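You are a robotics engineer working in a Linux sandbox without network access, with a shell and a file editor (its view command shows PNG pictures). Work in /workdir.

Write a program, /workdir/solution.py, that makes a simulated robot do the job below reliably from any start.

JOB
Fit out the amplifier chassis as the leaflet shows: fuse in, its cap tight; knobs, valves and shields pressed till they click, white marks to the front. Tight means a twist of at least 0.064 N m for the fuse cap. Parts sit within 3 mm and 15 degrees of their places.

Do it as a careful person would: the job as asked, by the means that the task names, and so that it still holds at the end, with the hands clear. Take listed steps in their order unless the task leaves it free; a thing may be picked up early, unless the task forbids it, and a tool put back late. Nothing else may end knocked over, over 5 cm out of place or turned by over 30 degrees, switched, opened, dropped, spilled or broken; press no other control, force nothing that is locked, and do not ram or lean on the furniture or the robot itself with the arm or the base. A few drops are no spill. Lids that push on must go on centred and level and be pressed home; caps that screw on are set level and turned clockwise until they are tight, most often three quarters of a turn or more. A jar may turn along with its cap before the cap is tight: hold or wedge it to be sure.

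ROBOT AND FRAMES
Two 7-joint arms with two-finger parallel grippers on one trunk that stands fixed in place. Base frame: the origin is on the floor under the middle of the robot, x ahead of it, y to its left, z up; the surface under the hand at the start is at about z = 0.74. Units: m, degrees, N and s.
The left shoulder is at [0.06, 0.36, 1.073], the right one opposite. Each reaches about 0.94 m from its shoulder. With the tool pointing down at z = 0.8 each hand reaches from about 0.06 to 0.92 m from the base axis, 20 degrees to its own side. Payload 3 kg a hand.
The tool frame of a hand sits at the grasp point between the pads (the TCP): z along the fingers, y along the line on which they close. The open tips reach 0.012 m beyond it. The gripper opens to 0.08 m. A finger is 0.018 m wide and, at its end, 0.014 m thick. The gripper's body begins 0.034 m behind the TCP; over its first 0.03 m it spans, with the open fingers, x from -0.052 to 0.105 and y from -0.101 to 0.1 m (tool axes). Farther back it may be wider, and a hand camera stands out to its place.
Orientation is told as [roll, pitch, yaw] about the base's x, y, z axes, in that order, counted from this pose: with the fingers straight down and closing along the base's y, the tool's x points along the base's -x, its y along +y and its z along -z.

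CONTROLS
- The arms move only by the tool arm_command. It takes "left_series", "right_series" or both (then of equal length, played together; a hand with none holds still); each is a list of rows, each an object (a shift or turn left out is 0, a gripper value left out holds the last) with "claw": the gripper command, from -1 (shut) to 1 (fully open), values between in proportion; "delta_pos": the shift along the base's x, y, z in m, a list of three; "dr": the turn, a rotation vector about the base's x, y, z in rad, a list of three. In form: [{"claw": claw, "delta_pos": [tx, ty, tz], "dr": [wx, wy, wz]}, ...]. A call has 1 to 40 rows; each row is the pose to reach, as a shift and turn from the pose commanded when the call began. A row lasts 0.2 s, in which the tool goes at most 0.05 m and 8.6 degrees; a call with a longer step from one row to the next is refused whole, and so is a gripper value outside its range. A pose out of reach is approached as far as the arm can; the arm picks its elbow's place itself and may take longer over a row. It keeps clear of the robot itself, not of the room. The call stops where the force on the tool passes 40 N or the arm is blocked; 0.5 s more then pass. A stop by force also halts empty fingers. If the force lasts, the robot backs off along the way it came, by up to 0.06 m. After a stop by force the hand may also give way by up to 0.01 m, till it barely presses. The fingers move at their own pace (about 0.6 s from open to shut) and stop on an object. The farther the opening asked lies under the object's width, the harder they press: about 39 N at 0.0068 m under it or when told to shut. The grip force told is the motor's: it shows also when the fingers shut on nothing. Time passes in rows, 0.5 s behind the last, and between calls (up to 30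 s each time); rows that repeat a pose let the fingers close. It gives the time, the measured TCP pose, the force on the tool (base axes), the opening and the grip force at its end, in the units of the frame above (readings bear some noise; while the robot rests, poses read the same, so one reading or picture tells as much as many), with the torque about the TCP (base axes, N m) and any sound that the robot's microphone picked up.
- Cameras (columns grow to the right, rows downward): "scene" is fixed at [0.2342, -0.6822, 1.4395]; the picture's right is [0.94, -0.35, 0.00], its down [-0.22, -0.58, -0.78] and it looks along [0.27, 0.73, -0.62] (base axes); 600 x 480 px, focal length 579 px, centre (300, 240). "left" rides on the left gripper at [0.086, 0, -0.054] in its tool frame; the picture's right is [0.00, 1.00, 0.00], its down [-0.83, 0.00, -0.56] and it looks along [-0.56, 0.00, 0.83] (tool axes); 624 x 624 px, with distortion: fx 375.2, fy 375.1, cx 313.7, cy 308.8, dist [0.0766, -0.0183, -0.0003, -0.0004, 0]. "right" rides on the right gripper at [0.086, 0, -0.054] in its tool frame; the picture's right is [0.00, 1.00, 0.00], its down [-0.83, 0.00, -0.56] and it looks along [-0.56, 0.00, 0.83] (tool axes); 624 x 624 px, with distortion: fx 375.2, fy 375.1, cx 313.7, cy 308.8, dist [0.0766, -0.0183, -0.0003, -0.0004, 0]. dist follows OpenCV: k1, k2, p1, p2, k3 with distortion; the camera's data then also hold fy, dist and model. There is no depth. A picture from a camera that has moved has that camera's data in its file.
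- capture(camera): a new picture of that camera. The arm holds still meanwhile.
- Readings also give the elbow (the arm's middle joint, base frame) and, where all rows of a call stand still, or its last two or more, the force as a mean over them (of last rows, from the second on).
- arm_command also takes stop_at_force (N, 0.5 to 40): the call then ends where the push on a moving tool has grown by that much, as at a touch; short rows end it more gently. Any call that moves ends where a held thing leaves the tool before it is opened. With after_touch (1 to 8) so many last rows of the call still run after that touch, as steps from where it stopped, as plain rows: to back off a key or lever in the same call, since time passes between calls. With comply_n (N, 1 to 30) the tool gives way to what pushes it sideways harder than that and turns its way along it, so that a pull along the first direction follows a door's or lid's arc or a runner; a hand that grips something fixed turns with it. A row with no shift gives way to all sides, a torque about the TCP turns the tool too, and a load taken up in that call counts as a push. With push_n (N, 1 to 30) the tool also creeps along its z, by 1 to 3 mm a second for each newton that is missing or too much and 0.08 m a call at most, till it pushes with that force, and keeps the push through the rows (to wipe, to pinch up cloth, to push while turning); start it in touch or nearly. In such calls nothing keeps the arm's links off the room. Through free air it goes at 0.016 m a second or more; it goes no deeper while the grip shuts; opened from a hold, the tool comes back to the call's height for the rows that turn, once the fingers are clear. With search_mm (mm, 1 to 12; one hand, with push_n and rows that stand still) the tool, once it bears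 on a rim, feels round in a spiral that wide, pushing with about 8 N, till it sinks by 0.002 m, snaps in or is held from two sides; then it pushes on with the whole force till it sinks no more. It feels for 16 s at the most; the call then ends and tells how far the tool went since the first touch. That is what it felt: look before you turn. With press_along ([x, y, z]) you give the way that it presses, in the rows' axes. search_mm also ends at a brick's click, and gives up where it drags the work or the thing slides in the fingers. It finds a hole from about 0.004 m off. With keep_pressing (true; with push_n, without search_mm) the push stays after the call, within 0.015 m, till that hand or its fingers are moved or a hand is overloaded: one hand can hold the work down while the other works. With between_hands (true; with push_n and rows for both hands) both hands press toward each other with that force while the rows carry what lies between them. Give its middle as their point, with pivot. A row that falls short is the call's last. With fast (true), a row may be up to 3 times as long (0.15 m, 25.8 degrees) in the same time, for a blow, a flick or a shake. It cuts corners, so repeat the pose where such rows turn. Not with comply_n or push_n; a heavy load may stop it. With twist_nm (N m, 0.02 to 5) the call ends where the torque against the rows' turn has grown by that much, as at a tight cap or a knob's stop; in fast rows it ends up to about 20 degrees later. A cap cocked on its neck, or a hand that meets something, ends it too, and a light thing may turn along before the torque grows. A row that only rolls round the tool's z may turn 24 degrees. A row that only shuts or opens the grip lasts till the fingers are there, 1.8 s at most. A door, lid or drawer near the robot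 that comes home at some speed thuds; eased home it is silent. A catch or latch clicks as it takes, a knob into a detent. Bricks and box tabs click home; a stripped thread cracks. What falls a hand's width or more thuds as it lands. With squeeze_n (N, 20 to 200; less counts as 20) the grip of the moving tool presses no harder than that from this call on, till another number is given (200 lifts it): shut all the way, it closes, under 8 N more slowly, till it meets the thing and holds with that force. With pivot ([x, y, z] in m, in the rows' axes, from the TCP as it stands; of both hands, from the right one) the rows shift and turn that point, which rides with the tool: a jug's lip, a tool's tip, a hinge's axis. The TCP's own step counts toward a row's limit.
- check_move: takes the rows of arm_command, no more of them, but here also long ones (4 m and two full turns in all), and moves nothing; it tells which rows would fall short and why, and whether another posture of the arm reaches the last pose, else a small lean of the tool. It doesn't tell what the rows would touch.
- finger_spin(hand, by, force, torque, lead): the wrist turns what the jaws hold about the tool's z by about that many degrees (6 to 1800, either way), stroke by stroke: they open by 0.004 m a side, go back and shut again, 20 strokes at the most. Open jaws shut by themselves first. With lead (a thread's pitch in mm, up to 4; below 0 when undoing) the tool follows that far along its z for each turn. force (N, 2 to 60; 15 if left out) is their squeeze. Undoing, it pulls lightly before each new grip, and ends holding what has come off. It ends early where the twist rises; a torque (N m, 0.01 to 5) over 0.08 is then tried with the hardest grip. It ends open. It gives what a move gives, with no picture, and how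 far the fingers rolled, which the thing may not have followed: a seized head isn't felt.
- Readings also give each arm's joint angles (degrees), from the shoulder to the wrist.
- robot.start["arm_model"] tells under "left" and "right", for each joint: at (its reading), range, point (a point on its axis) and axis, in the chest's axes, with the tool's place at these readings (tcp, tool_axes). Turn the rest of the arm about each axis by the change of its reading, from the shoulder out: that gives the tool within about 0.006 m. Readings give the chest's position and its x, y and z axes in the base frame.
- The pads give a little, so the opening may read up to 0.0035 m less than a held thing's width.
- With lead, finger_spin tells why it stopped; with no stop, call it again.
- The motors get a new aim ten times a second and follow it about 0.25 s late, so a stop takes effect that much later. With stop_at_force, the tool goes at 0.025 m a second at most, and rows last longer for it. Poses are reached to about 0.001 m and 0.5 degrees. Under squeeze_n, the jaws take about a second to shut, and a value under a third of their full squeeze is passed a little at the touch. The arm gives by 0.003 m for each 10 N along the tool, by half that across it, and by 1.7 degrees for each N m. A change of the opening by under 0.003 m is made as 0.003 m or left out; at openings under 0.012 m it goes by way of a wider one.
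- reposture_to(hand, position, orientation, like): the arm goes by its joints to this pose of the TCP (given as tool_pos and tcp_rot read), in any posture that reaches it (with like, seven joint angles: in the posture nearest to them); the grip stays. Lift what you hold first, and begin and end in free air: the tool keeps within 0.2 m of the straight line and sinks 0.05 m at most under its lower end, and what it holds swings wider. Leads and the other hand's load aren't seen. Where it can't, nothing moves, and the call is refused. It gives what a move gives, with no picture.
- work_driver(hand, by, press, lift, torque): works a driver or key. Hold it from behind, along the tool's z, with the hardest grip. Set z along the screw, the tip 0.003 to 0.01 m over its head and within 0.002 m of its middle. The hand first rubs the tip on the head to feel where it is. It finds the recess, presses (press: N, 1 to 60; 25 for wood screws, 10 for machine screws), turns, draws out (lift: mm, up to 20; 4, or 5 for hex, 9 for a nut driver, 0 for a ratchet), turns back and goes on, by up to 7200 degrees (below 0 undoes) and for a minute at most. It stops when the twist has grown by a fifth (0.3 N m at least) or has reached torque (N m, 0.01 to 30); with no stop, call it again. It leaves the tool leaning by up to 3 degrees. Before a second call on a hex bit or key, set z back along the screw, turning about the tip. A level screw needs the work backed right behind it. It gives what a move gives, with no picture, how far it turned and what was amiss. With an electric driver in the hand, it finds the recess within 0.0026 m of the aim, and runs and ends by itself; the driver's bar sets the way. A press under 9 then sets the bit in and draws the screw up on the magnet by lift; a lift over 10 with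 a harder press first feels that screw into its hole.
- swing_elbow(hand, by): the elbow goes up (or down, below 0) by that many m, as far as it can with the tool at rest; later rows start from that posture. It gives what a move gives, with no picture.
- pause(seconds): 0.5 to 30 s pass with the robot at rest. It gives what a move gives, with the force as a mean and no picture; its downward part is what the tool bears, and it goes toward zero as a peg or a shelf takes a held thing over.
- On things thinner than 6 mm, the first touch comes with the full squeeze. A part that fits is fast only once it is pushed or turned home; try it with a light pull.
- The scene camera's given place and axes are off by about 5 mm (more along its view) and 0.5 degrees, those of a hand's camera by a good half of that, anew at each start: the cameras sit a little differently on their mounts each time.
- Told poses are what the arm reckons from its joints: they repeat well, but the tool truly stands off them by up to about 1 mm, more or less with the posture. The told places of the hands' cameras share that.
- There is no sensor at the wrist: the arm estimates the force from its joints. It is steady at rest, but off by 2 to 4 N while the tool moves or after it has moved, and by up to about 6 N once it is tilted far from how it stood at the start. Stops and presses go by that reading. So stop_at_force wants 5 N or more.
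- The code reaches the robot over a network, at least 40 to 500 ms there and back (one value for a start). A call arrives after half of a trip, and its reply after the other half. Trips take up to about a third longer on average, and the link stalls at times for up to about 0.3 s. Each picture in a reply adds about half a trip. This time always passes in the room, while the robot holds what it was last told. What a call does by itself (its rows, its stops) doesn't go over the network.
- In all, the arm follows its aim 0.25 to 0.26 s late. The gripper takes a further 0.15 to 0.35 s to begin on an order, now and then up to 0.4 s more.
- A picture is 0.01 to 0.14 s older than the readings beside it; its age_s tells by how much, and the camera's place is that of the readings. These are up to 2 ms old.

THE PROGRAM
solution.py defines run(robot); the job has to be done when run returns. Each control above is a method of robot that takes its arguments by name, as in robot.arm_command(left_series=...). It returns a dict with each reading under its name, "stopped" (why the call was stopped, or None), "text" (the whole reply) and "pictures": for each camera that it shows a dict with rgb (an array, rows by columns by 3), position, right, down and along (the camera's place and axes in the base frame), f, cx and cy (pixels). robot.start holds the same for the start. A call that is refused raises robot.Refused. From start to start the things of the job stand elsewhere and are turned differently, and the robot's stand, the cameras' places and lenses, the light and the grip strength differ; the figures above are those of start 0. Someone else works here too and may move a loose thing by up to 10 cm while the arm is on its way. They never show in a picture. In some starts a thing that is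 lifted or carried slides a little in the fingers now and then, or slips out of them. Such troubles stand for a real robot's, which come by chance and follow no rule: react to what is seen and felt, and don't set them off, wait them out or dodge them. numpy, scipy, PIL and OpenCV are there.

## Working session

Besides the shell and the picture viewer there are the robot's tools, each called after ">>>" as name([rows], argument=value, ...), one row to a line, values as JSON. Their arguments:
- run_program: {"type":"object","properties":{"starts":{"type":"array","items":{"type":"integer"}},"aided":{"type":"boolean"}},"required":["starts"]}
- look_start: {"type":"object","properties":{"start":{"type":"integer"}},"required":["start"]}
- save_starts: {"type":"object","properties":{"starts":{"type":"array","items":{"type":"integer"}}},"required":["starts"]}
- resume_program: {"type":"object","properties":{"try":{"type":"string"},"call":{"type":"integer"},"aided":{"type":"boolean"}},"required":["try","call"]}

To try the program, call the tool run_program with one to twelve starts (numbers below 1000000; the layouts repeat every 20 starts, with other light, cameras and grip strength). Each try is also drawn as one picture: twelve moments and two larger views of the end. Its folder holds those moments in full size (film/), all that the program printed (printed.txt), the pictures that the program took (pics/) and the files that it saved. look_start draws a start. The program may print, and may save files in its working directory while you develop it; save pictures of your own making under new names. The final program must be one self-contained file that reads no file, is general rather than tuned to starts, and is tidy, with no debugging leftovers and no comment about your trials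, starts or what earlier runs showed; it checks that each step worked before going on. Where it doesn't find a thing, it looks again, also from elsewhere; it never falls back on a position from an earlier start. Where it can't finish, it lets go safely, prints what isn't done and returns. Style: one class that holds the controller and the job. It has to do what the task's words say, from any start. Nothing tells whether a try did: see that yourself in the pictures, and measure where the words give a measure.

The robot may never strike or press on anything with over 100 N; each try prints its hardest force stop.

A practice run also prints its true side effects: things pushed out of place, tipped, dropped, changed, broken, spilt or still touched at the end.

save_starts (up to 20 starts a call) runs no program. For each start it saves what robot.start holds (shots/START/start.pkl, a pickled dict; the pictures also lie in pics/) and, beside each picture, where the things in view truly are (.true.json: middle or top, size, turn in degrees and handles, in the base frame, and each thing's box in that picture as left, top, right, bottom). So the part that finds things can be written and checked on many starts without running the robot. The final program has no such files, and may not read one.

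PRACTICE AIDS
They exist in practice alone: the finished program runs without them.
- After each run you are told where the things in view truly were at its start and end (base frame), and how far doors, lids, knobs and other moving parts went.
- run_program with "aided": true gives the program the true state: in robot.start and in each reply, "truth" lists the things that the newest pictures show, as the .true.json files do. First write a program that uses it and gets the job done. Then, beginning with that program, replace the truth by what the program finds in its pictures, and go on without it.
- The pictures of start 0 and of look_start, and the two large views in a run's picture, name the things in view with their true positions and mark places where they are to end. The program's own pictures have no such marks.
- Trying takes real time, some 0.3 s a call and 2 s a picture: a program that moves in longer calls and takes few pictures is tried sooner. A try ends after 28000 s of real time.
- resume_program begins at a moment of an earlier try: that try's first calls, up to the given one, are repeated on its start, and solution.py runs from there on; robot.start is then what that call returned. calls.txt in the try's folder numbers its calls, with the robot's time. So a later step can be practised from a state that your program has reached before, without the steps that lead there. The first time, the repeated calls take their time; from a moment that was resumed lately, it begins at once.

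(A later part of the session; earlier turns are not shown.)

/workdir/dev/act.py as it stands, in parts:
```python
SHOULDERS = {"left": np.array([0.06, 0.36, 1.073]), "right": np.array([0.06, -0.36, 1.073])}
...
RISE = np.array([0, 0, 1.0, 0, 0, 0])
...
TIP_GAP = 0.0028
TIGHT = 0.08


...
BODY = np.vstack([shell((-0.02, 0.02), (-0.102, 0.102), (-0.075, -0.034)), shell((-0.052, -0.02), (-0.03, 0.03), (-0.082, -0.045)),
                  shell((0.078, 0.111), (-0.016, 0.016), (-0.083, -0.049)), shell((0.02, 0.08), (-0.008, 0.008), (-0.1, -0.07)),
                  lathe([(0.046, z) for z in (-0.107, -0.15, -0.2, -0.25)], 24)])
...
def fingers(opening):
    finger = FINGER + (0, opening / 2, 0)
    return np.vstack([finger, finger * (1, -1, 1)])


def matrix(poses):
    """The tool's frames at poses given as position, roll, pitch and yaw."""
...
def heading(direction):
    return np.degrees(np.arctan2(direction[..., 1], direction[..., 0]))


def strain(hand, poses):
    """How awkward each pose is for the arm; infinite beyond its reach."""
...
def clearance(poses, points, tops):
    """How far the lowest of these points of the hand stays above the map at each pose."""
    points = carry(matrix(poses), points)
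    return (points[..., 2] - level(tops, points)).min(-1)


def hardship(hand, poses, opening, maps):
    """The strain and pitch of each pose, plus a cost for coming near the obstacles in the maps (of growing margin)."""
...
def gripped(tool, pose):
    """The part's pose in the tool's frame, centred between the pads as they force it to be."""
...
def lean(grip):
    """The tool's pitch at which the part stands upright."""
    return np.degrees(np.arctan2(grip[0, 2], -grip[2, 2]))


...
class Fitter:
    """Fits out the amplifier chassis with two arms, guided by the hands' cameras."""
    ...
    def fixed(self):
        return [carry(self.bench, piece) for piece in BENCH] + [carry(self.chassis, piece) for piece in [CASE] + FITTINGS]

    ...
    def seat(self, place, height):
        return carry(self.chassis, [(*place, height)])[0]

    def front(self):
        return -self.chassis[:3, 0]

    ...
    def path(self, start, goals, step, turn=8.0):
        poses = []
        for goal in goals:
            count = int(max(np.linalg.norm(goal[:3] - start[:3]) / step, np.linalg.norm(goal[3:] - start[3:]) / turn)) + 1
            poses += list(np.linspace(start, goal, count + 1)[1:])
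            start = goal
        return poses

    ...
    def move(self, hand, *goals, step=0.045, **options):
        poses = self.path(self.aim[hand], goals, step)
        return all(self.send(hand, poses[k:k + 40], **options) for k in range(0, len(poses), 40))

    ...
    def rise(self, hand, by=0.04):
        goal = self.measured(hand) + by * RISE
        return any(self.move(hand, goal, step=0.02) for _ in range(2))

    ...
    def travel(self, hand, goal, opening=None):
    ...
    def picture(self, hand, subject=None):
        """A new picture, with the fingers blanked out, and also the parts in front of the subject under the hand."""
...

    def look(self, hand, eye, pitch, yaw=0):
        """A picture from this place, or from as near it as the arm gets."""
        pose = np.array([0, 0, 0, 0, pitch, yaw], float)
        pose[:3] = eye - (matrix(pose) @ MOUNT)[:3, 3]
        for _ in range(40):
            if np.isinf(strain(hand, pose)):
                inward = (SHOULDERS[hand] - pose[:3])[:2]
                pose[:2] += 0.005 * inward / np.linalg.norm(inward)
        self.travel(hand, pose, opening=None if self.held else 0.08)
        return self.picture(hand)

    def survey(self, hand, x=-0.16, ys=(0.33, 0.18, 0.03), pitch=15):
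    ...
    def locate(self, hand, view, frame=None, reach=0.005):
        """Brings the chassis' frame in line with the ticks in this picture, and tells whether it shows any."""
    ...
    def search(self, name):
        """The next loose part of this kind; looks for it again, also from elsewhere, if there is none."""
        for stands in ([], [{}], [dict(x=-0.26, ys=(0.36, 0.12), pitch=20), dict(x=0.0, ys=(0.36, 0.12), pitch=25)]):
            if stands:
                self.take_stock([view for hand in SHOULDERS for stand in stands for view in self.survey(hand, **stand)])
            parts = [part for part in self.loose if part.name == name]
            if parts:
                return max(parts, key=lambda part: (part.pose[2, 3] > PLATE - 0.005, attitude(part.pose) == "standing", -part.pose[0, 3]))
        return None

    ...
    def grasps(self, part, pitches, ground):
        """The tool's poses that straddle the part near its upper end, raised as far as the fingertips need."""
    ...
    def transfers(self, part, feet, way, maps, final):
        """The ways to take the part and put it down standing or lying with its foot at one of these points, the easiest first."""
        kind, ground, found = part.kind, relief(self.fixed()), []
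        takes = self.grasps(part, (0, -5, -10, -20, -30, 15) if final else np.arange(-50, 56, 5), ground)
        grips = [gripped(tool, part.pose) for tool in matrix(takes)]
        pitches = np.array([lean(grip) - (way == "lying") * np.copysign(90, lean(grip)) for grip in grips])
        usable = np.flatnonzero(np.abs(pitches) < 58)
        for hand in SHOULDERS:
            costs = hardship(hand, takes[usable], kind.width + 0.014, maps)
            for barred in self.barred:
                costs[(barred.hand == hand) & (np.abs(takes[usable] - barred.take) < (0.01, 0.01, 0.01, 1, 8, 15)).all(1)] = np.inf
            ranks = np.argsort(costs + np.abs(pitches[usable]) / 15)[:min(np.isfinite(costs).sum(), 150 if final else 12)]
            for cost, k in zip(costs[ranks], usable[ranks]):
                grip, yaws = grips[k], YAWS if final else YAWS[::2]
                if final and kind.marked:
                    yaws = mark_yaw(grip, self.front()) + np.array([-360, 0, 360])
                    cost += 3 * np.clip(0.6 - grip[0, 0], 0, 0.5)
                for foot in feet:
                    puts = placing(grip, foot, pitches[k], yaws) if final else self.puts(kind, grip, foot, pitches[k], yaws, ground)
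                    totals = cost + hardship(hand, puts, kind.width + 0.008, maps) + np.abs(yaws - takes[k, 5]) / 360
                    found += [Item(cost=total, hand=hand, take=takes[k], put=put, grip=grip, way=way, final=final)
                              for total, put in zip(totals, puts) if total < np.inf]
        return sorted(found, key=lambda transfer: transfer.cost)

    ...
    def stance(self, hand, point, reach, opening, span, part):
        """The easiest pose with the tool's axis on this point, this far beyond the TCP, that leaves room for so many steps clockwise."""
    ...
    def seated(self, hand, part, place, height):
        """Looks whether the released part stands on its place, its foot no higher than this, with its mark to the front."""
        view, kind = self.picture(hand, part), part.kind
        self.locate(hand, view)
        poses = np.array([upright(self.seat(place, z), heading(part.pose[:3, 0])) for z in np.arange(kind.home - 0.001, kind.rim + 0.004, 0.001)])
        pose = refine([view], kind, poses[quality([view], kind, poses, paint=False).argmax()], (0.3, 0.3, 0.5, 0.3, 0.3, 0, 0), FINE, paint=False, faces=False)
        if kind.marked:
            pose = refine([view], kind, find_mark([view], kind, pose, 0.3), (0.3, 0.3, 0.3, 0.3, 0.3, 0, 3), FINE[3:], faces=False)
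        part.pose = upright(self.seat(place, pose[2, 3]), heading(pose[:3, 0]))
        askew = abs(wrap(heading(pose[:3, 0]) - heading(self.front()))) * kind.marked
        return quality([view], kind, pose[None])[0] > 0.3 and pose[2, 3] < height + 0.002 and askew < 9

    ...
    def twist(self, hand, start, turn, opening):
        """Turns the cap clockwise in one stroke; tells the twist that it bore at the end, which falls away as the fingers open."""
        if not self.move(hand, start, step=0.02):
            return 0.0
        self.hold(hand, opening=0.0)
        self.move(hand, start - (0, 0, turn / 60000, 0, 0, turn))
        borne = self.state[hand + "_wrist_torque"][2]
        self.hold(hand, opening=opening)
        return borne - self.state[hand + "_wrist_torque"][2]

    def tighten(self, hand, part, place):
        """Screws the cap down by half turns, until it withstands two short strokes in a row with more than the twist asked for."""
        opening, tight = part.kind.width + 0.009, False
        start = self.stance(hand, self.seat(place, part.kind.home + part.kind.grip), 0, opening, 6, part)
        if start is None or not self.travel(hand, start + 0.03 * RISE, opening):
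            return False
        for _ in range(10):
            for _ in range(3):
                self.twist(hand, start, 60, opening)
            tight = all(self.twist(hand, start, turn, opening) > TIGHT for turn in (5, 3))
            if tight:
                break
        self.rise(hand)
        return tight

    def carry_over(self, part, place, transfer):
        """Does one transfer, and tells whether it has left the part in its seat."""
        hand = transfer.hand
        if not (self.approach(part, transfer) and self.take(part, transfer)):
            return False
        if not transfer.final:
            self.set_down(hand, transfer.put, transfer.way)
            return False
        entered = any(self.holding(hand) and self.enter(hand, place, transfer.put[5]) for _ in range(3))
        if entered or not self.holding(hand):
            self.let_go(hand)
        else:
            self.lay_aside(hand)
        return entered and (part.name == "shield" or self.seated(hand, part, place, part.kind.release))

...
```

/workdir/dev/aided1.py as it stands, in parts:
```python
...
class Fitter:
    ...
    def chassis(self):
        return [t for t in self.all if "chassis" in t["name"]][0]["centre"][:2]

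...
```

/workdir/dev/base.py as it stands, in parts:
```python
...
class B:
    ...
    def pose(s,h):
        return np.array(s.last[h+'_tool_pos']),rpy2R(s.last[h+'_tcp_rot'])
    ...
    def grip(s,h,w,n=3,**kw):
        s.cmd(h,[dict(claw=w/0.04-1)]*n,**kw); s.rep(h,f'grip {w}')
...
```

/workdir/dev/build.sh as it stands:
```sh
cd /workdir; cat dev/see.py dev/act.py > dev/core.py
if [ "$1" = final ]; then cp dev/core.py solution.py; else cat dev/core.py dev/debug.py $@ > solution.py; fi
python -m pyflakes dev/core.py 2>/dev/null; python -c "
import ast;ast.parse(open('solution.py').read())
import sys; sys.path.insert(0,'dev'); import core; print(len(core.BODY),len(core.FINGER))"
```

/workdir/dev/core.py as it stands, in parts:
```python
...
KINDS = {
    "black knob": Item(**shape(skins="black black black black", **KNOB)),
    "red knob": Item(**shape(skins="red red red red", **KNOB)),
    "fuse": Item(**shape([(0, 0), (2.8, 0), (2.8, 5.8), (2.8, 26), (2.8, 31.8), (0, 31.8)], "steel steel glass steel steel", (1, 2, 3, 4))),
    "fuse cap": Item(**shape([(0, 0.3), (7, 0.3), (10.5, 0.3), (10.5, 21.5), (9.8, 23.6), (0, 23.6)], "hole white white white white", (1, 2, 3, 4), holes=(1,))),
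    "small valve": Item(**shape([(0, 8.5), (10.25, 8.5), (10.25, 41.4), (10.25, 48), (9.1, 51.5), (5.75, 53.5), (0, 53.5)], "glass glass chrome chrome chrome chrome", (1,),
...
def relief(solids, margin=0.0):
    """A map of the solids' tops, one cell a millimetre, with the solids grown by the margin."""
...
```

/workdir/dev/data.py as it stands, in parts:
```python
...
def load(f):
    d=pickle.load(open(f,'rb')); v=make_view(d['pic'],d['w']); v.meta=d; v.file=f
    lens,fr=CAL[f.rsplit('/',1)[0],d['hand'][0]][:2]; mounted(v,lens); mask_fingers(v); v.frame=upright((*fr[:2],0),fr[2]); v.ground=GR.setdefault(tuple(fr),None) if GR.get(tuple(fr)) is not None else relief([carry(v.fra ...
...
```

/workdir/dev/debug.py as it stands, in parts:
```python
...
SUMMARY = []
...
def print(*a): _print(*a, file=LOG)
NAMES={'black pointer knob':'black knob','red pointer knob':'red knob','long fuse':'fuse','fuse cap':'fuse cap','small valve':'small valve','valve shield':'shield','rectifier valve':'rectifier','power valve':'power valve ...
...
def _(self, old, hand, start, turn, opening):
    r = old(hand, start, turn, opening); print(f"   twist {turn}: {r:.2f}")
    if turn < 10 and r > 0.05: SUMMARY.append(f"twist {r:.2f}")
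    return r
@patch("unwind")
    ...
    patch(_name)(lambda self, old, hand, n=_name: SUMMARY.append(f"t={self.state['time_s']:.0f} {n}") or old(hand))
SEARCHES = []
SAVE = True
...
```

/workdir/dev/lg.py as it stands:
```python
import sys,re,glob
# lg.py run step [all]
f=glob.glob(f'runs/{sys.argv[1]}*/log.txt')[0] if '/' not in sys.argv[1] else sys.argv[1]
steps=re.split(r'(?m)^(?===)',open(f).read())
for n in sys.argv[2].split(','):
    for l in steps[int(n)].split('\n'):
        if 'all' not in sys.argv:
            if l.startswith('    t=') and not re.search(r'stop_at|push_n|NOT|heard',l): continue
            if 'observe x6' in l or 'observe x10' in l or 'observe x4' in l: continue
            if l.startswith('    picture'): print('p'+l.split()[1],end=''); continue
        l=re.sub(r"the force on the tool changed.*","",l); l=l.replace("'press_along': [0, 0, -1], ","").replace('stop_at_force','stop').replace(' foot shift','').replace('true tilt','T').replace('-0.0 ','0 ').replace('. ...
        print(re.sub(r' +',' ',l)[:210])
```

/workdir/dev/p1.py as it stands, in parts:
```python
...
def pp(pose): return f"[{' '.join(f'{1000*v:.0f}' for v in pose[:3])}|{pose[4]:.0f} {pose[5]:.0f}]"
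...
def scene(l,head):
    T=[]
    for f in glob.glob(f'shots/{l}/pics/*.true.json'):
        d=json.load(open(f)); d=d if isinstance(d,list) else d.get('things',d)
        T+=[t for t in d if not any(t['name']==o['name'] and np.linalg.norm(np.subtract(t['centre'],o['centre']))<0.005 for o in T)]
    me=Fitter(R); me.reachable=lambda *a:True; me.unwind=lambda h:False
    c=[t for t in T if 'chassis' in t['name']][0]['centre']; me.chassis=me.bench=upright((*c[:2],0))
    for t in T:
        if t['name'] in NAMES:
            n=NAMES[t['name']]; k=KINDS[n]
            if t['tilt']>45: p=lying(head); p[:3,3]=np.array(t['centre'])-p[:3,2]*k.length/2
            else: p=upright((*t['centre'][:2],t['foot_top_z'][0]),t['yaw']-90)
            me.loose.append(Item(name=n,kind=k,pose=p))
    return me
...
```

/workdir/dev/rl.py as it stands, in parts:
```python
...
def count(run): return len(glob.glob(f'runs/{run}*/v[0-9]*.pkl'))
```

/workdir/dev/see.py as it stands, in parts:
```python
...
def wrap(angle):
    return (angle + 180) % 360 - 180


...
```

```bash
cd /workdir && cp dev/act.py dev/act_028.py && cp dev/see.py dev/see_028.py && python - <<'E'
s=open('dev/act.py').read()
def rep(a,b):
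    global s
    assert s.count(a)==1,(s.count(a),a); s=s.replace(a,b)
rep("TIGHT = 0.08\n","LEAD = 0.0015  # of the fuse cap's thread\nTIGHT = 0.1  # N m; above the twist asked for, as its reading is rough\n")
rep("cost += 3 * np.clip(0.6 - grip[0, 0], 0, 0.5)","cost += 8 * np.clip(0.6 - grip[0, 0], 0, 0.25)  # the camera is to see the mark")
a=s.index("    def tighten("); b=s.index("    def carry_over(")
s=s[:a]+'''    def tighten(self, hand, part, place):
        """Screws the cap down its thread, then turns on until it has withstood three strokes with more than the twist asked for."""
        kind, withstood = part.kind, 0
        opening = kind.width + 0.009
        start = self.stance(hand, self.seat(place, kind.home + kind.grip), 0, opening, 6, part)
        if start is None or not self.travel(hand, start + 0.03 * RISE, opening):
            return False
        for _ in range(round(6 * (kind.release - kind.home) / LEAD)):
            self.twist(hand, start, 60, opening)
        for turn in (60, 5, 45, 30) * 5:
            if withstood < 3:
                withstood += self.twist(hand, start, turn, opening) > TIGHT
        self.rise(hand)
        return withstood == 3

'''+s[b:]
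rep("self.move(hand, start - (0, 0, turn / 60000, 0, 0, turn))","self.move(hand, start - (0, 0, turn / 60000, 0, 0, turn))")
rep('''    def look(self, hand, eye, pitch, yaw=0):''','''    def look(self, hand, eye, pitch, yaw=0, subject=None):''')
rep('''        self.travel(hand, pose, opening=None if self.held else 0.08)
        return self.picture(hand)
''','''        self.travel(hand, pose, opening=None if self.held else 0.08)
        return self.picture(hand, subject)
''')
rep('''        view, kind = self.picture(hand, part), part.kind
        self.locate(hand, view)
''','''        kind, ahead = part.kind, heading(-self.front())
        if kind.marked and abs(wrap(self.aim[hand][5] - ahead)) > 45:
            view = self.look(hand, self.seat(place, height + kind.length + 0.115) + 0.11 * self.front(), 0, ahead, part)
        else:
            view = self.picture(hand, part)
        self.locate(hand, view)
''')
rep('''        for stands in ([], [{}], [dict(x=-0.26, ys=(0.36, 0.12), pitch=20), dict(x=0.0, ys=(0.36, 0.12), pitch=25)]):
''','''        for stands in ([], [{}], [dict(x=-0.26, ys=(0.36, 0.12), pitch=20), dict(x=0.0, ys=(0.36, 0.12), pitch=25)]):
''')
open('dev/act.py','w').write(s)
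d=open('dev/debug.py').read()
d=d.replace("    if turn < 10 and r > 0.05: SUMMARY.append(f\"twist {r:.2f}\")\n","    TW.append(r)\n    if len(TW) > 12: SEARCHES.append(f\"{r:.2f}\"[1:])\n").replace("SEARCHES = []","SEARCHES = []; TW = []")
open('dev/debug.py','w').write(d)
E
sh dev/build.sh
```

```text
1125 168
```

>>> run_program(starts=[201,205,206,208,210], aided=true)

```text
start 201: the program ran to its end; ended at 712 s after 418 calls; force stops 0; side effects: none; picture: runs/029_start201/film.png
truly, at the start (base frame, m): black pointer knob middle [0.35, 0.16, 0.757], turned -90.0 degrees; black pointer knob middle [0.362, 0.001, 0.757], turned 33.0 degrees; black pointer knob middle [0.35, 0.103, 0.757], turned -120.0 degrees; red pointer knob middle [0.35, 0.046, 0.757], turned -80.0 degrees; small valve middle [0.36, 0.295, 0.779], turned -90.0 degrees; valve shield middle [0.36, 0.37, 0.779], turned -90.0 degrees; small valve middle [0.42, 0.295, 0.779], turned -120.0 degrees; valve shield middle [0.422, 0.387, 0.764], turned 37.0 degrees; small valve middle [0.48, 0.295, 0.779], turned -75.0 degrees; valve shield middle [0.48, 0.37, 0.779], turned -90.0 degrees; power valve middle [0.505, -0.158, 0.8], turned -70.0 degrees; power valve middle [0.435, -0.158, 0.8], turned -90.0 degrees; rectifier valve middle [0.365, -0.158, 0.792], turned -125.0 degrees; fuse cap middle [0.318, -0.215, 0.761], turned 157.0 degrees; amplifier chassis middle [0.49, 0.07, 0.806], turned -90.0 degrees; brown parts board middle [0.45, 0.07, 0.752], turned -90.0 degrees
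truly, at the end (base frame, m): black pointer knob middle [0.435, 0.125, 0.813], turned -90.0 degrees; black pointer knob middle [0.435, 0.07, 0.813], turned -90.0 degrees; black pointer knob middle [0.435, 0.18, 0.813], turned -90.0 degrees; red pointer knob middle [0.435, 0.015, 0.813], turned -90.0 degrees; small valve middle [0.484, 0.07, 0.83], turned -90.0 degrees; valve shield middle [0.484, 0.07, 0.832], turned -90.0 degrees; small valve middle [0.484, 0.125, 0.83], turned -92.0 degrees; valve shield middle [0.484, 0.18, 0.832], turned -165.0 degrees; small valve middle [0.484, 0.18, 0.83], turned -90.0 degrees; valve shield middle [0.484, 0.125, 0.832], turned -120.0 degrees; power valve middle [0.538, 0.073, 0.853], turned -90.0 degrees; power valve middle [0.538, 0.128, 0.853], turned -91.0 degrees; rectifier valve middle [0.538, 0.018, 0.845], turned -88.0 degrees; fuse cap middle [0.484, -0.005, 0.825], turned 156.0 degrees
t=36 stock 15+0; t=146 stock 13+2; t=180 black knob (-0.055, 0.0) ok after 2 plans; t=610 shield (-0.006, 0.11) ok after 2 plans; t=691 slid power valve [-0.1  0.   0. ] lean 0 spin 8; t=693 slid power valve [0.2 0.  0. ] lean -0 spin -6
bl bl bl re fus fu .10 .17 .10 .26 .13 sm U sm sms sh sh U sh re po po | fitted 15 sim 712s real 1168s

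start 205: the program ran to its end; ended at 608 s after 366 calls; force stops 0; side effects: none; picture: runs/029_start205/film.png
truly, at the start (base frame, m): black pointer knob middle [0.35, 0.11, 0.757], turned -90.0 degrees; black pointer knob middle [0.35, -0.06, 0.757], turned -55.0 degrees; black pointer knob middle [0.332, 0.067, 0.757], turned 128.0 degrees; red pointer knob middle [0.35, -0.004, 0.757], turned -80.0 degrees; small valve middle [0.36, 0.245, 0.779], turned -90.0 degrees; valve shield middle [0.36, 0.32, 0.779], turned -90.0 degrees; small valve middle [0.42, 0.245, 0.779], turned -120.0 degrees; valve shield middle [0.42, 0.32, 0.779], turned -90.0 degrees; small valve middle [0.48, 0.245, 0.779], turned -75.0 degrees; valve shield middle [0.48, 0.32, 0.779], turned -90.0 degrees; power valve middle [0.505, -0.208, 0.8], turned -70.0 degrees; power valve middle [0.435, -0.208, 0.8], turned -90.0 degrees; rectifier valve middle [0.365, -0.208, 0.792], turned -125.0 degrees; fuse cap middle [0.33, -0.136, 0.761], turned 65.0 degrees; amplifier chassis middle [0.49, 0.02, 0.806], turned -90.0 degrees; brown parts board middle [0.45, 0.02, 0.752], turned -90.0 degrees
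truly, at the end (base frame, m): black pointer knob middle [0.435, 0.02, 0.813], turned -89.0 degrees; black pointer knob middle [0.435, 0.075, 0.813], turned -91.0 degrees; black pointer knob middle [0.435, 0.13, 0.813], turned -89.0 degrees; red pointer knob middle [0.435, -0.035, 0.813], turned -89.0 degrees; small valve middle [0.484, 0.02, 0.83], turned -89.0 degrees; valve shield middle [0.484, 0.02, 0.832], turned -90.0 degrees; small valve middle [0.484, 0.075, 0.83], turned -91.0 degrees; valve shield middle [0.484, 0.075, 0.832], turned -120.0 degrees; small valve middle [0.484, 0.13, 0.83], turned -90.0 degrees; valve shield middle [0.484, 0.13, 0.832], turned -120.0 degrees; power valve middle [0.538, 0.023, 0.853], turned -89.0 degrees; power valve middle [0.538, 0.078, 0.853], turned -90.0 degrees; rectifier valve middle [0.538, -0.032, 0.845], turned -89.0 degrees; fuse cap middle [0.484, -0.055, 0.825], turned 75.0 degrees; label feeder middle [0.506, 0.69, 0.777], turned -90.0 degrees
t=36 stock 15+0
bl bl bls re fu fu .38 .39 .10 .11 sm sm sm shs shs shs re po po | fitted 15 sim 608s real 919s

start 206: the program ran to its end; ended at 522 s after 317 calls; force stops 0; side effects: none; picture: runs/029_start206/film.png
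truly, at the start (base frame, m): long fuse middle [0.465, -0.285, 0.765], turned -90.0 degrees; black pointer knob middle [0.45, 0.11, 0.757], turned -90.0 degrees; black pointer knob middle [0.465, -0.053, 0.757], turned 55.0 degrees; black pointer knob middle [0.45, 0.053, 0.757], turned -120.0 degrees; red pointer knob middle [0.45, -0.004, 0.757], turned -80.0 degrees; small valve middle [0.46, 0.245, 0.779], turned -90.0 degrees; valve shield middle [0.46, 0.32, 0.779], turned -90.0 degrees; small valve middle [0.52, 0.245, 0.779], turned -120.0 degrees; valve shield middle [0.52, 0.32, 0.779], turned -90.0 degrees; small valve middle [0.58, 0.245, 0.779], turned -75.0 degrees; valve shield middle [0.601, 0.325, 0.764], turned 27.0 degrees; power valve middle [0.605, -0.208, 0.8], turned -70.0 degrees; power valve middle [0.535, -0.208, 0.8], turned -90.0 degrees; rectifier valve middle [0.465, -0.208, 0.792], turned -125.0 degrees; fuse cap middle [0.579, -0.355, 0.75], turned 15.0 degrees; amplifier chassis middle [0.59, 0.02, 0.806], turned -90.0 degrees
truly, at the end (base frame, m): long fuse middle [0.584, -0.055, 0.817], turned -122.0 degrees; black pointer knob middle [0.535, 0.13, 0.813], turned -90.0 degrees; black pointer knob middle [0.535, 0.02, 0.813], turned -89.0 degrees; black pointer knob middle [0.535, 0.075, 0.813], turned -91.0 degrees; red pointer knob middle [0.535, -0.035, 0.813], turned -90.0 degrees; small valve middle [0.584, 0.02, 0.83], turned -90.0 degrees; valve shield middle [0.584, 0.02, 0.832], turned -90.0 degrees; small valve middle [0.584, 0.075, 0.83], turned -87.0 degrees; valve shield middle [0.584, 0.075, 0.832], turned -120.0 degrees; small valve middle [0.584, 0.13, 0.83], turned -90.0 degrees; valve shield middle [0.584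, 0.13, 0.832], turned -166.0 degrees; power valve middle [0.638, 0.023, 0.853], turned -88.0 degrees; power valve middle [0.638, 0.078, 0.853], turned -88.0 degrees; fuse cap middle [0.579, -0.355, 0.75], turned 15.0 degrees
t=36 stock 15+0; t=215 fuse cap (-0.006, -0.075) FAILED after 1 plans; t=428 shield (-0.006, 0.11) ok after 3 plans
bl bls bl re fu U sm sm sm shs sh U sh re po po | fitted 14 sim 522s real 814s

start 208: the program ran to its end; ended at 644 s after 364 calls; force stops 0; side effects: none; picture: runs/029_start208/film.png
truly, at the start (base frame, m): long fuse middle [0.515, -0.235, 0.765], turned -90.0 degrees; black pointer knob middle [0.5, 0.16, 0.757], turned -90.0 degrees; black pointer knob middle [0.5, -0.01, 0.757], turned -55.0 degrees; black pointer knob middle [0.511, 0.122, 0.757], turned -39.0 degrees; red pointer knob middle [0.5, 0.046, 0.757], turned -80.0 degrees; small valve middle [0.51, 0.295, 0.779], turned -90.0 degrees; valve shield middle [0.522, 0.355, 0.764], turned -26.0 degrees; small valve middle [0.57, 0.295, 0.779], turned -120.0 degrees; valve shield middle [0.57, 0.37, 0.779], turned -90.0 degrees; small valve middle [0.63, 0.295, 0.779], turned -75.0 degrees; valve shield middle [0.63, 0.37, 0.779], turned -90.0 degrees; power valve middle [0.655, -0.158, 0.8], turned -70.0 degrees; power valve middle [0.585, -0.158, 0.8], turned -90.0 degrees; rectifier valve middle [0.515, -0.158, 0.792], turned -125.0 degrees; fuse cap middle [0.462, -0.243, 0.761], turned 128.0 degrees; amplifier chassis middle [0.64, 0.07, 0.806], turned -90.0 degrees
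truly, at the end (base frame, m): black pointer knob middle [0.585, 0.18, 0.813], turned -93.0 degrees; black pointer knob middle [0.585, 0.125, 0.813], turned -91.0 degrees; black pointer knob middle [0.585, 0.07, 0.813], turned -90.0 degrees; red pointer knob middle [0.585, 0.015, 0.813], turned -90.0 degrees; small valve middle [0.634, 0.07, 0.83], turned -90.0 degrees; small valve middle [0.634, 0.125, 0.83], turned -91.0 degrees; valve shield middle [0.634, 0.07, 0.832], turned -90.0 degrees; small valve middle [0.634, 0.18, 0.83], turned -92.0 degrees; valve shield middle [0.634, 0.125, 0.832], turned -120.0 degrees; power valve middle [0.688, 0.127, 0.853], turned -91.0 degrees; rectifier valve middle [0.688, 0.017, 0.845], turned -92.0 degrees; fuse cap middle [0.634, -0.005, 0.825], turned 128.0 degrees
t=40 stock 15+0; t=517 shield (-0.006, 0.11) FAILED after 2 plans; t=576 slid power valve [ 0.  -0.  11.2] lean -0 spin -2; t=578 slid power valve [ 3.2 -0.  -1.6] lean -2 spin -1
bl bl bl res fu fu .22 .44 .26 sm sm sm sh shs re po U U po | fitted 14 sim 644s real 1021s

start 210: the program ran to its end; ended at 755 s after 421 calls; force stops 0; side effects: none; picture: runs/029_start210/film.png
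truly, at the start (base frame, m): long fuse middle [0.465, -0.285, 0.765], turned -90.0 degrees; black pointer knob middle [0.45, 0.11, 0.757], turned -90.0 degrees; black pointer knob middle [0.45, -0.06, 0.757], turned -55.0 degrees; black pointer knob middle [0.45, 0.053, 0.757], turned -120.0 degrees; red pointer knob middle [0.45, -0.004, 0.757], turned -80.0 degrees; small valve middle [0.46, 0.245, 0.779], turned -90.0 degrees; valve shield middle [0.46, 0.32, 0.779], turned -90.0 degrees; small valve middle [0.52, 0.245, 0.779], turned -120.0 degrees; valve shield middle [0.52, 0.32, 0.779], turned -90.0 degrees; small valve middle [0.58, 0.245, 0.779], turned -75.0 degrees; valve shield middle [0.58, 0.32, 0.779], turned -90.0 degrees; power valve middle [0.605, -0.208, 0.8], turned -70.0 degrees; power valve middle [0.535, -0.208, 0.8], turned -90.0 degrees; rectifier valve middle [0.465, -0.208, 0.792], turned -125.0 degrees; fuse cap middle [0.575, -0.347, 0.75], turned -7.0 degrees; amplifier chassis middle [0.59, 0.02, 0.806], turned -90.0 degrees
truly, at the end (base frame, m): black pointer knob middle [0.535, 0.075, 0.813], turned -87.0 degrees; black pointer knob middle [0.535, 0.13, 0.813], turned -91.0 degrees; black pointer knob middle [0.442, 0.024, 0.757], turned -120.0 degrees; red pointer knob middle [0.535, -0.035, 0.813], turned -92.0 degrees; small valve middle [0.584, 0.02, 0.83], turned -91.0 degrees; valve shield middle [0.584, 0.02, 0.832], turned -89.0 degrees; small valve middle [0.584, 0.075, 0.83], turned -90.0 degrees; valve shield middle [0.584, 0.075, 0.832], turned -122.0 degrees; small valve middle [0.584, 0.13, 0.83], turned -91.0 degrees; valve shield middle [0.584, 0.13, 0.832], turned -119.0 degrees; power valve middle [0.638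, 0.023, 0.853], turned -90.0 degrees; power valve middle [0.638, 0.078, 0.853], turned -89.0 degrees; rectifier valve middle [0.638, -0.032, 0.845], turned -89.0 degrees; fuse cap middle [0.584, -0.055, 0.825], turned 94.0 degrees; address label middle [0.563, 0.69, 0.815], turned -90.0 degrees; label feeder middle [0.606, 0.69, 0.777], turned -90.0 degrees
t=39 stock 15+0; t=130 black knob (-0.055, 0.055) ok after 2 plans; t=148 stock 13+2; t=148 black knob (-0.055, 0.0) FAILED after 1 plans; t=441 fuse cap (-0.006, -0.075) ok after 4 plans; t=663 slid rectifier [-0.1 -0.  -0. ] lean -0 spin 5
bl bls res fu fu .06 .25 .29 .36 sm sm sm shs shs shs re U po po | fitted 14 sim 755s real 1301s
```

```bash
cd /workdir && echo 206; python dev/lg.py 029_start206 6 | head -40 | cut -c1-200; echo 208; python dev/lg.py 029_start208 12 | head -40 | cut -c1-200; echo 210;  python dev/lg.py 029_start210 2,3 | head -50 | cut -c1-200
```

```text
206
== fuse cap (-0.006, -0.075)
 unwound True right [153.7, -46.3, -117.6, 112.1, -51.8, 54.9, 62.6] [-22.8, -33.5, 0.4, 146.7, 0.2, 66.9, -22.5] [399.9 -499.7 1099.7 | 0 0 -0.1]
 plan 4.1s fuse cap rel [ -11.1 -378. 748.6] tilt 84.5 mark 0 None

208
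== shield (-0.006, 0.11)
 plan 3.4s shield rel [-117.8 285.8 762.3] tilt 92.3 mark 149 | err [-1. -2.7 -1.7] T 90 mark -32 left cost 9 standing final False [501.9 366.5 767.4 | 0 -35 -31.4] -> [485.1 325.1 802.8 | 0 57.3 0.0]
p65 observe x1 q 0.68 shield rel [-116.2 285.9 762.3] tilt 89.2 mark -33 | err [ 0.6 -2.6 -1.7] T 90 mark -32
p66 observe x1 q 0.61 shield rel [-116.6 285.9 763.5] tilt 90 mark -32 | err [ 0.2 -2.6 -0.5] T 90 mark -32
 observe x2 q 0.62 shield rel [-117.8 286.7 763.9] tilt 90.1 mark -32 | err [-1. -1.8 -0.1] T 90 mark -32
 plan 0.2s shield rel [-117.8 286.7 763.9] tilt 90.1 mark -32 | err [-1. -1.8 -0.1] T 90 mark -32 None

210
== black knob (-0.055, 0.055)
 plan 0.5s black knob rel [-139.9 32.8 757.5] tilt 0 mark 151 | err [ 0.5 -0.8 0.5] T 0 mark 150 left cost 2.2 standing final True [450.5 52.2 766 | 0 0 -20.0] -> [535.3 74.4 822 | 0 0 9.1]
p15 observe x1 q 0.91 black knob rel [-139.5 33.2 757.5] tilt 0 mark 151 | err [ 0.8 -0.4 0.5] T 0 mark 150
p16 observe x1 q -0.75 black knob rel [-139.7 30.4 757.5] tilt 0 mark -44 | err [ 8.6 25.8 0.5] T 0 mark 150
 plan 0.4s black knob rel [-139.9 90. 757.5] tilt 0 mark -179 | err [ 0.5 -0.6 0.5] T 0 mark -180 left cost 1 standing final True [450.5 109.4 766 | 0 0 0.0] -> [535.3 74.4 822 | 0 0 -1.1]
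p17 observe x1 q 0.97 black knob rel [-139.5 90.3 757.5] tilt 0 mark -180 | err [ 0.8 -0.3 0.5] T 0 mark -180
p18 observe x1 q 0.90 black knob rel [-139.6 90.1 757.5] tilt 0 mark 179 | err [ 0.7 -0.5 0.5] T 0 mark -180
 observe x2 q 0.95 black knob rel [-139.6 90.2 757.5] tilt 0 mark 179 | err [ 0.8 -0.4 0.5] T 0 mark -180
 t=106 l n5 [449.5 108.9 768.1 | 0 0 0.0] err [0 -0.2 0.2 | -0.2 0.1 -0.1] F [-2.0, -1.3, 2.9] Tz 0.11 w 0.0349 {'stop': 10} 
p19 took lens -0.02 lean 0.1 black knob rel [-140.6 89. 758.6] tilt 0.5 mark -180 | err [-0.2 -0.6 0.6] T 1 mark -180
p20 track q 0.79 [0.01 0. 0. ] lean 0.1->0.1 spin 0 black knob rel [-54.9 55. 839.4] tilt 0.5 mark -180 | err [-0.6 -0.7 1.4] T 1 mark -180
 ticks 6 shift [ 0.52 -0.02] yaw -0.02 
 t=113.5 l n14 [535.8 74.1 822.9 | 0 0.1 -0.3] err [0.2 0.3 11.4 | -0.2 0 0.2] F [-0.9, 0.1, 1.6] Tz 0.14 w 0.0209 {'stop': 6} ["stopped in row 10 (left hand): 
 t=115.3 l n5 [536 74.4 834.3 | -0.2 0.1 -0.1] err [0 0 -0.1 | 0 0 0.0] F [-3.3, 1.5, 8.4] Tz 0.13 w 0.0209 {'push_n': 8} 
 t=118.9 l n3 [536 74.4 834.2 | -0.2 0.1 -0.1] err [-1.9 0.3 -10.2 | -0.3 -0.7 0.1] F [-0.9, -0.5, 2.4] Tz 0.13 w 0.0209 {'push_n': 10, 'search_mm': 5} ['the left tool went since the first touch: [-0.
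 entered True foot 806.1
p21 ticks 8 shift [-0.17 -0.1 ] yaw -0.02 
 seated True q 0.92 dz 0.3 black knob rel [-55. 55. 813.8] tilt 0 mark -177 | err [ 0.7 -0.7 -0.2] T 0 mark -177
 t=128.9 l n22 [535.4 74.5 813.8 | 0 0 0.0] err [0.5 -0.4 19.5 | -0.2 0 -0.1] F [-3.4, 0.8, 4.1] Tz 0.04 w 0 {'stop': 28} ['heard: snap', "stopped in row 16 (left hand): 

== black knob (-0.055, 0.0)
p22p23p24p25p26p27 stock 4s: 13 loose
 plan 1.5s black knob rel [-148.4 3.7 757.5] tilt 0 mark 152 | err [ 0.2 -1. 0.5] T 0 mark 150 None
```

```bash
cd /workdir && cat > dev/p3.py <<'E'
import sys; sys.path.insert(0,'dev')
from p1 import *
def state(run,n):
    d=pickle.load(open(glob.glob(f'runs/{run}*/v{n:03d}.pkl')[0],'rb'))
    me=Fitter(R); me.reachable=lambda *a:True; me.unwind=lambda h:False; me.chassis,me.bench=d['chassis'],d['bench']
    me.loose=[Item(name=n,kind=KINDS[n],pose=p) for n,p in d['loose']]; me.fitted=[Item(name=n,kind=KINDS[n],pose=p) for n,p in d['fitted']]
    return me
if __name__=='__main__':
    me=state(sys.argv[1],int(sys.argv[2])); name=sys.argv[3]
    part=me.search(name); print(part.pose.round(3), [p.name for p in me.loose])
    maps=me.maps(part); ground=relief(me.fixed()); kind=part.kind
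    takes=me.grasps(part,np.arange(-50,56,5),ground)
    for hand in SHOULDERS:
        c=hardship(hand,takes,kind.width+0.014,maps); s=strain(hand,takes)
        cb=clearance(takes,BODY,maps[0]); cf=clearance(takes,fingers(kind.width+0.014),maps[0])
        for t,a,b,e,f in zip(takes,c,s,cb,cf):
            if np.isfinite(b): print(hand[0],pp(t),f"{a:.1f} {b:.1f} body {1000*e:.1f} fing {1000*f:.1f} lean {lean(gripped(matrix(t),part.pose)):.0f}")
E
python dev/p3.py 029_start208 66 shield | head -70; ls runs/029_start206/*.pkl | wc -l; python dev/lg.py 029_start206 5 | grep -o "^p[0-9]*" | tail -1
```

```text
[[-0.    0.54  0.84  0.5 ]
 [-0.03  0.84 -0.54  0.37]
 [-1.   -0.03  0.01  0.76]
 [ 0.   -0.   -0.    1.  ]] ['power valve', 'shield', 'power valve', 'rectifier']
l [543 342 767|-50 -213] inf 2.1 body -47.4 fing -6.2 lean 39
l [543 342 767|-50 -33] inf 0.2 body -37.4 fing -6.1 lean -139
l [543 342 767|-45 -213] inf 2.1 body -37.5 fing -5.9 lean 44
l [543 342 767|-45 -33] inf 0.2 body -27.5 fing -6.4 lean -134
l [543 342 767|-40 -213] inf 2.2 body -27.4 fing -5.7 lean 49
l [543 342 767|-40 -33] inf 0.2 body -17.4 fing -6.6 lean -129
l [543 342 767|-35 -213] inf 2.2 body -17.2 fing -5.4 lean 54
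l [543 342 767|-35 -33] inf 0.2 body -7.2 fing -4.6 lean -124
l [543 342 767|-30 -33] inf 0.2 body 6.4 fing -5.2 lean -119
l [543 342 767|-25 -33] inf 0.2 body 16.2 fing -5.8 lean -114
l [543 342 766|-20 -33] inf 0.2 body 25.8 fing -5.1 lean -109
l [543 342 766|-15 -33] inf 0.2 body 32.6 fing -6.1 lean -104
l [543 342 765|-10 -33] inf 0.2 body 34.4 fing -7.1 lean -99
l [543 342 765|-5 -33] inf 0.2 body 35.8 fing -8.2 lean -94
l [543 342 764|0 -33] inf 0.2 body 36.8 fing -9.2 lean -89
l [543 342 765|5 -33] inf 0.2 body 35.8 fing -9.2 lean -84
l [543 342 765|10 -33] inf 0.2 body 34.4 fing -9.2 lean -79
l [543 342 766|15 -33] inf 0.2 body 32.6 fing -9.2 lean -74
l [543 342 766|20 -33] inf 0.2 body 30.0 fing -9.2 lean -69
l [543 342 767|25 -33] inf 0.2 body 24.7 fing -9.2 lean -64
l [543 342 767|30 -33] inf 0.2 body 19.2 fing -5.2 lean -59
l [543 342 767|35 -33] inf 0.2 body 13.4 fing -5.4 lean -54
l [543 342 767|40 -33] inf 0.2 body 7.5 fing -5.7 lean -49
l [543 342 767|45 -33] inf 0.2 body 1.4 fing -5.9 lean -44
l [543 342 767|50 -33] inf 0.2 body -4.7 fing -6.2 lean -39
l [543 342 767|55 -33] inf 0.2 body -10.9 fing -3.9 lean -34
88
p37
```

```bash
cd /workdir && python dev/p3.py 029_start206 37 "fuse cap" | head -70; python - <<'E'
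import sys; sys.path.insert(0,'dev')
from p1 import *
for l in range(20):
    me=scene(l,0); c=me.chassis[:3,3]
    T=[]
    for f in glob.glob(f'shots/{l}/pics/*.true.json'):
        d=json.load(open(f)); d=d if isinstance(d,list) else d.get('things',d)
        T+=[t for t in d if not any(t['name']==o['name'] and np.linalg.norm(np.subtract(t['centre'],o['centre']))<0.005 for o in T)]
    print(l,c[:2],' '.join(f"{NAMES[t['name']].split()[-1][:3]}{'L' if t['tilt']>45 else ''}({1000*(t['centre'][0]-c[0]):.0f},{1000*(t['centre'][1]-c[1]):.0f},{t['yaw']:.0f})" for t in T if t['name'] in NAMES and (NAMES[t['name']]=='fuse cap' or t['tilt']>45 or 'knob' in t['name'] and abs(t['centre'][0]-c[0]+.14)>0.002)))
E
```

```text
[[ 0.1  -0.01  0.99  0.57]
 [ 0.08  1.    0.   -0.36]
 [-0.99  0.08  0.1   0.75]
 [-0.    0.    0.    1.  ]] ['shield', 'shield', 'shield', 'power valve', 'power valve', 'small valve', 'small valve', 'fuse cap', 'rectifier', 'small valve', 'fuse']
r [589 -359 758|-50 0] inf 0.0 body -37.2 fing -8.1 lean -135
r [589 -359 758|-50 180] inf 1.6 body -37.2 fing -8.1 lean 35
r [589 -359 758|-45 0] inf 0.0 body -27.5 fing -8.2 lean -130
r [589 -359 758|-45 180] inf 1.2 body -27.5 fing -8.2 lean 40
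r [589 -359 758|-40 0] inf 0.0 body -17.4 fing -8.2 lean -125
r [589 -359 758|-40 180] inf 1.2 body -17.4 fing -8.2 lean 45
r [589 -359 758|-35 0] inf 0.0 body -7.2 fing -8.2 lean -120
r [589 -359 758|-35 180] inf 1.2 body -7.2 fing -8.2 lean 50
r [589 -359 758|-30 0] inf 0.0 body 3.1 fing -8.2 lean -115
r [589 -359 758|-30 180] inf 1.2 body 3.1 fing -8.2 lean 55
r [589 -359 758|-25 0] inf 0.0 body 13.4 fing -8.2 lean -110
r [589 -359 758|-25 180] inf 1.2 body 13.4 fing -8.2 lean 60
r [589 -359 757|-20 0] inf 0.0 body 23.6 fing -8.2 lean -105
r [589 -359 757|-20 180] inf 1.2 body 23.6 fing -8.2 lean 65
r [589 -359 757|-15 0] inf 0.0 body 33.6 fing -8.2 lean -100
r [589 -359 757|-15 180] inf 1.2 body 33.6 fing -8.2 lean 70
r [589 -359 756|-10 0] inf 0.0 body 35.4 fing -8.2 lean -95
r [589 -359 756|-10 180] inf 1.2 body 35.4 fing -8.2 lean 75
r [589 -359 756|-5 0] inf 0.0 body 36.8 fing -8.2 lean -90
r [589 -359 756|-5 180] inf 1.2 body 36.8 fing -8.2 lean 80
r [589 -359 755|0 0] inf 0.0 body 37.8 fing -8.2 lean -85
r [589 -359 755|0 180] inf 1.2 body 37.8 fing -8.2 lean 85
r [589 -359 756|5 0] inf 0.0 body 36.8 fing -8.2 lean -80
r [589 -359 756|5 180] inf 1.2 body 36.8 fing -8.2 lean 90
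r [589 -359 756|10 0] inf 0.0 body 35.4 fing -8.2 lean -75
r [589 -359 756|10 180] inf 1.2 body 35.4 fing -8.2 lean 95
r [589 -359 757|15 0] inf 0.0 body 33.6 fing -8.2 lean -70
r [589 -359 757|15 180] inf 1.2 body 33.6 fing -8.2 lean 100
r [589 -359 757|20 0] inf 0.0 body 31.0 fing -8.2 lean -65
r [589 -359 757|20 180] inf 1.2 body 31.0 fing -8.2 lean 105
r [589 -359 758|25 0] inf 0.0 body 25.7 fing -8.2 lean -60
r [589 -359 758|25 180] inf 1.2 body 25.7 fing -8.2 lean 110
r [589 -359 758|30 0] inf 0.0 body 20.2 fing -8.2 lean -55
r [589 -359 758|30 180] inf 1.2 body 20.2 fing -8.2 lean 115
r [589 -359 758|35 0] inf 0.0 body 14.4 fing -8.2 lean -50
r [589 -359 758|35 180] inf 1.2 body 14.4 fing -8.2 lean 120
r [589 -359 758|40 0] inf 0.0 body 8.5 fing -8.2 lean -45
r [589 -359 758|40 180] inf 1.2 body 8.5 fing -8.2 lean 125
r [589 -359 758|45 0] inf 0.0 body -9.4 fing -8.2 lean -40
r [589 -359 758|45 180] inf 1.2 body 2.4 fing -8.2 lean 130
r [589 -359 758|50 0] inf 0.4 body -28.2 fing -8.1 lean -35
r [589 -359 758|50 180] inf 1.2 body -3.6 fing -8.1 lean 135
r [589 -359 759|55 0] inf 0.8 body -102.3 fing -7.1 lean -30
r [589 -359 759|55 180] inf 1.2 body -8.8 fing -7.1 lean 140
0 [0.59 0.07] shiL(-148,316,11) capL(-63,-376,178)
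1 [0.49 0.07] kno(-128,-69,33) shiL(-69,317,37) cap(-172,-285,157)
2 [ 0.69 -0.08] shiL(-131,282,69) cap(-125,-128,123)
3 [0.59 0.12] kno(-150,16,-156) capL(-105,-376,180)
4 [ 0.64 -0.08] cap(-143,-149,34)
5 [0.49 0.02] kno(-158,47,128) cap(-160,-156,65)
6 [0.59 0.02] kno(-125,-73,55) shiL(11,305,27) capL(-11,-375,15)
7 [ 0.64 -0.03] capL(-146,-380,-13)
8 [0.64 0.07] kno(-129,52,-39) shiL(-118,285,-26) cap(-178,-313,128)
9 [ 0.74 -0.03] kno(-155,-79,43) kno(-155,-33,-26) shiL(-148,303,37) cap(-148,-340,80)
10 [0.59 0.02] capL(-15,-367,-7)
11 [0.69 0.07] kno(-144,-70,29) shiL(-144,319,27) capL(-120,-370,-1)
12 [0.59 0.07] kno(-124,80,145) kno(-121,21,-10) cap(5,-333,-155)
13 [0.64 0.12] cap(-162,-122,157)
14 [0.59 0.02] kno(-126,47,-170) kno(-130,-23,173) shiL(-146,284,-125) cap(-161,-153,-53)
15 [ 0.69 -0.03] kno(-137,20,143) kno(-126,-36,114) cap(-9,-349,7)
16 [ 0.49 -0.08] kno(-126,-40,-96) shiL(-126,314,-40) capL(-212,-221,-95)
17 [0.64 0.07] kno(-159,93,-92) kno(-147,44,-164) shiL(-73,318,113) cap(9,-341,-166)
18 [0.59 0.02] kno(-122,84,159) kno(-121,-85,-44) kno(-122,34,166) cap(32,-319,92)
19 [0.64 0.12] cap(-180,-30,47)
```

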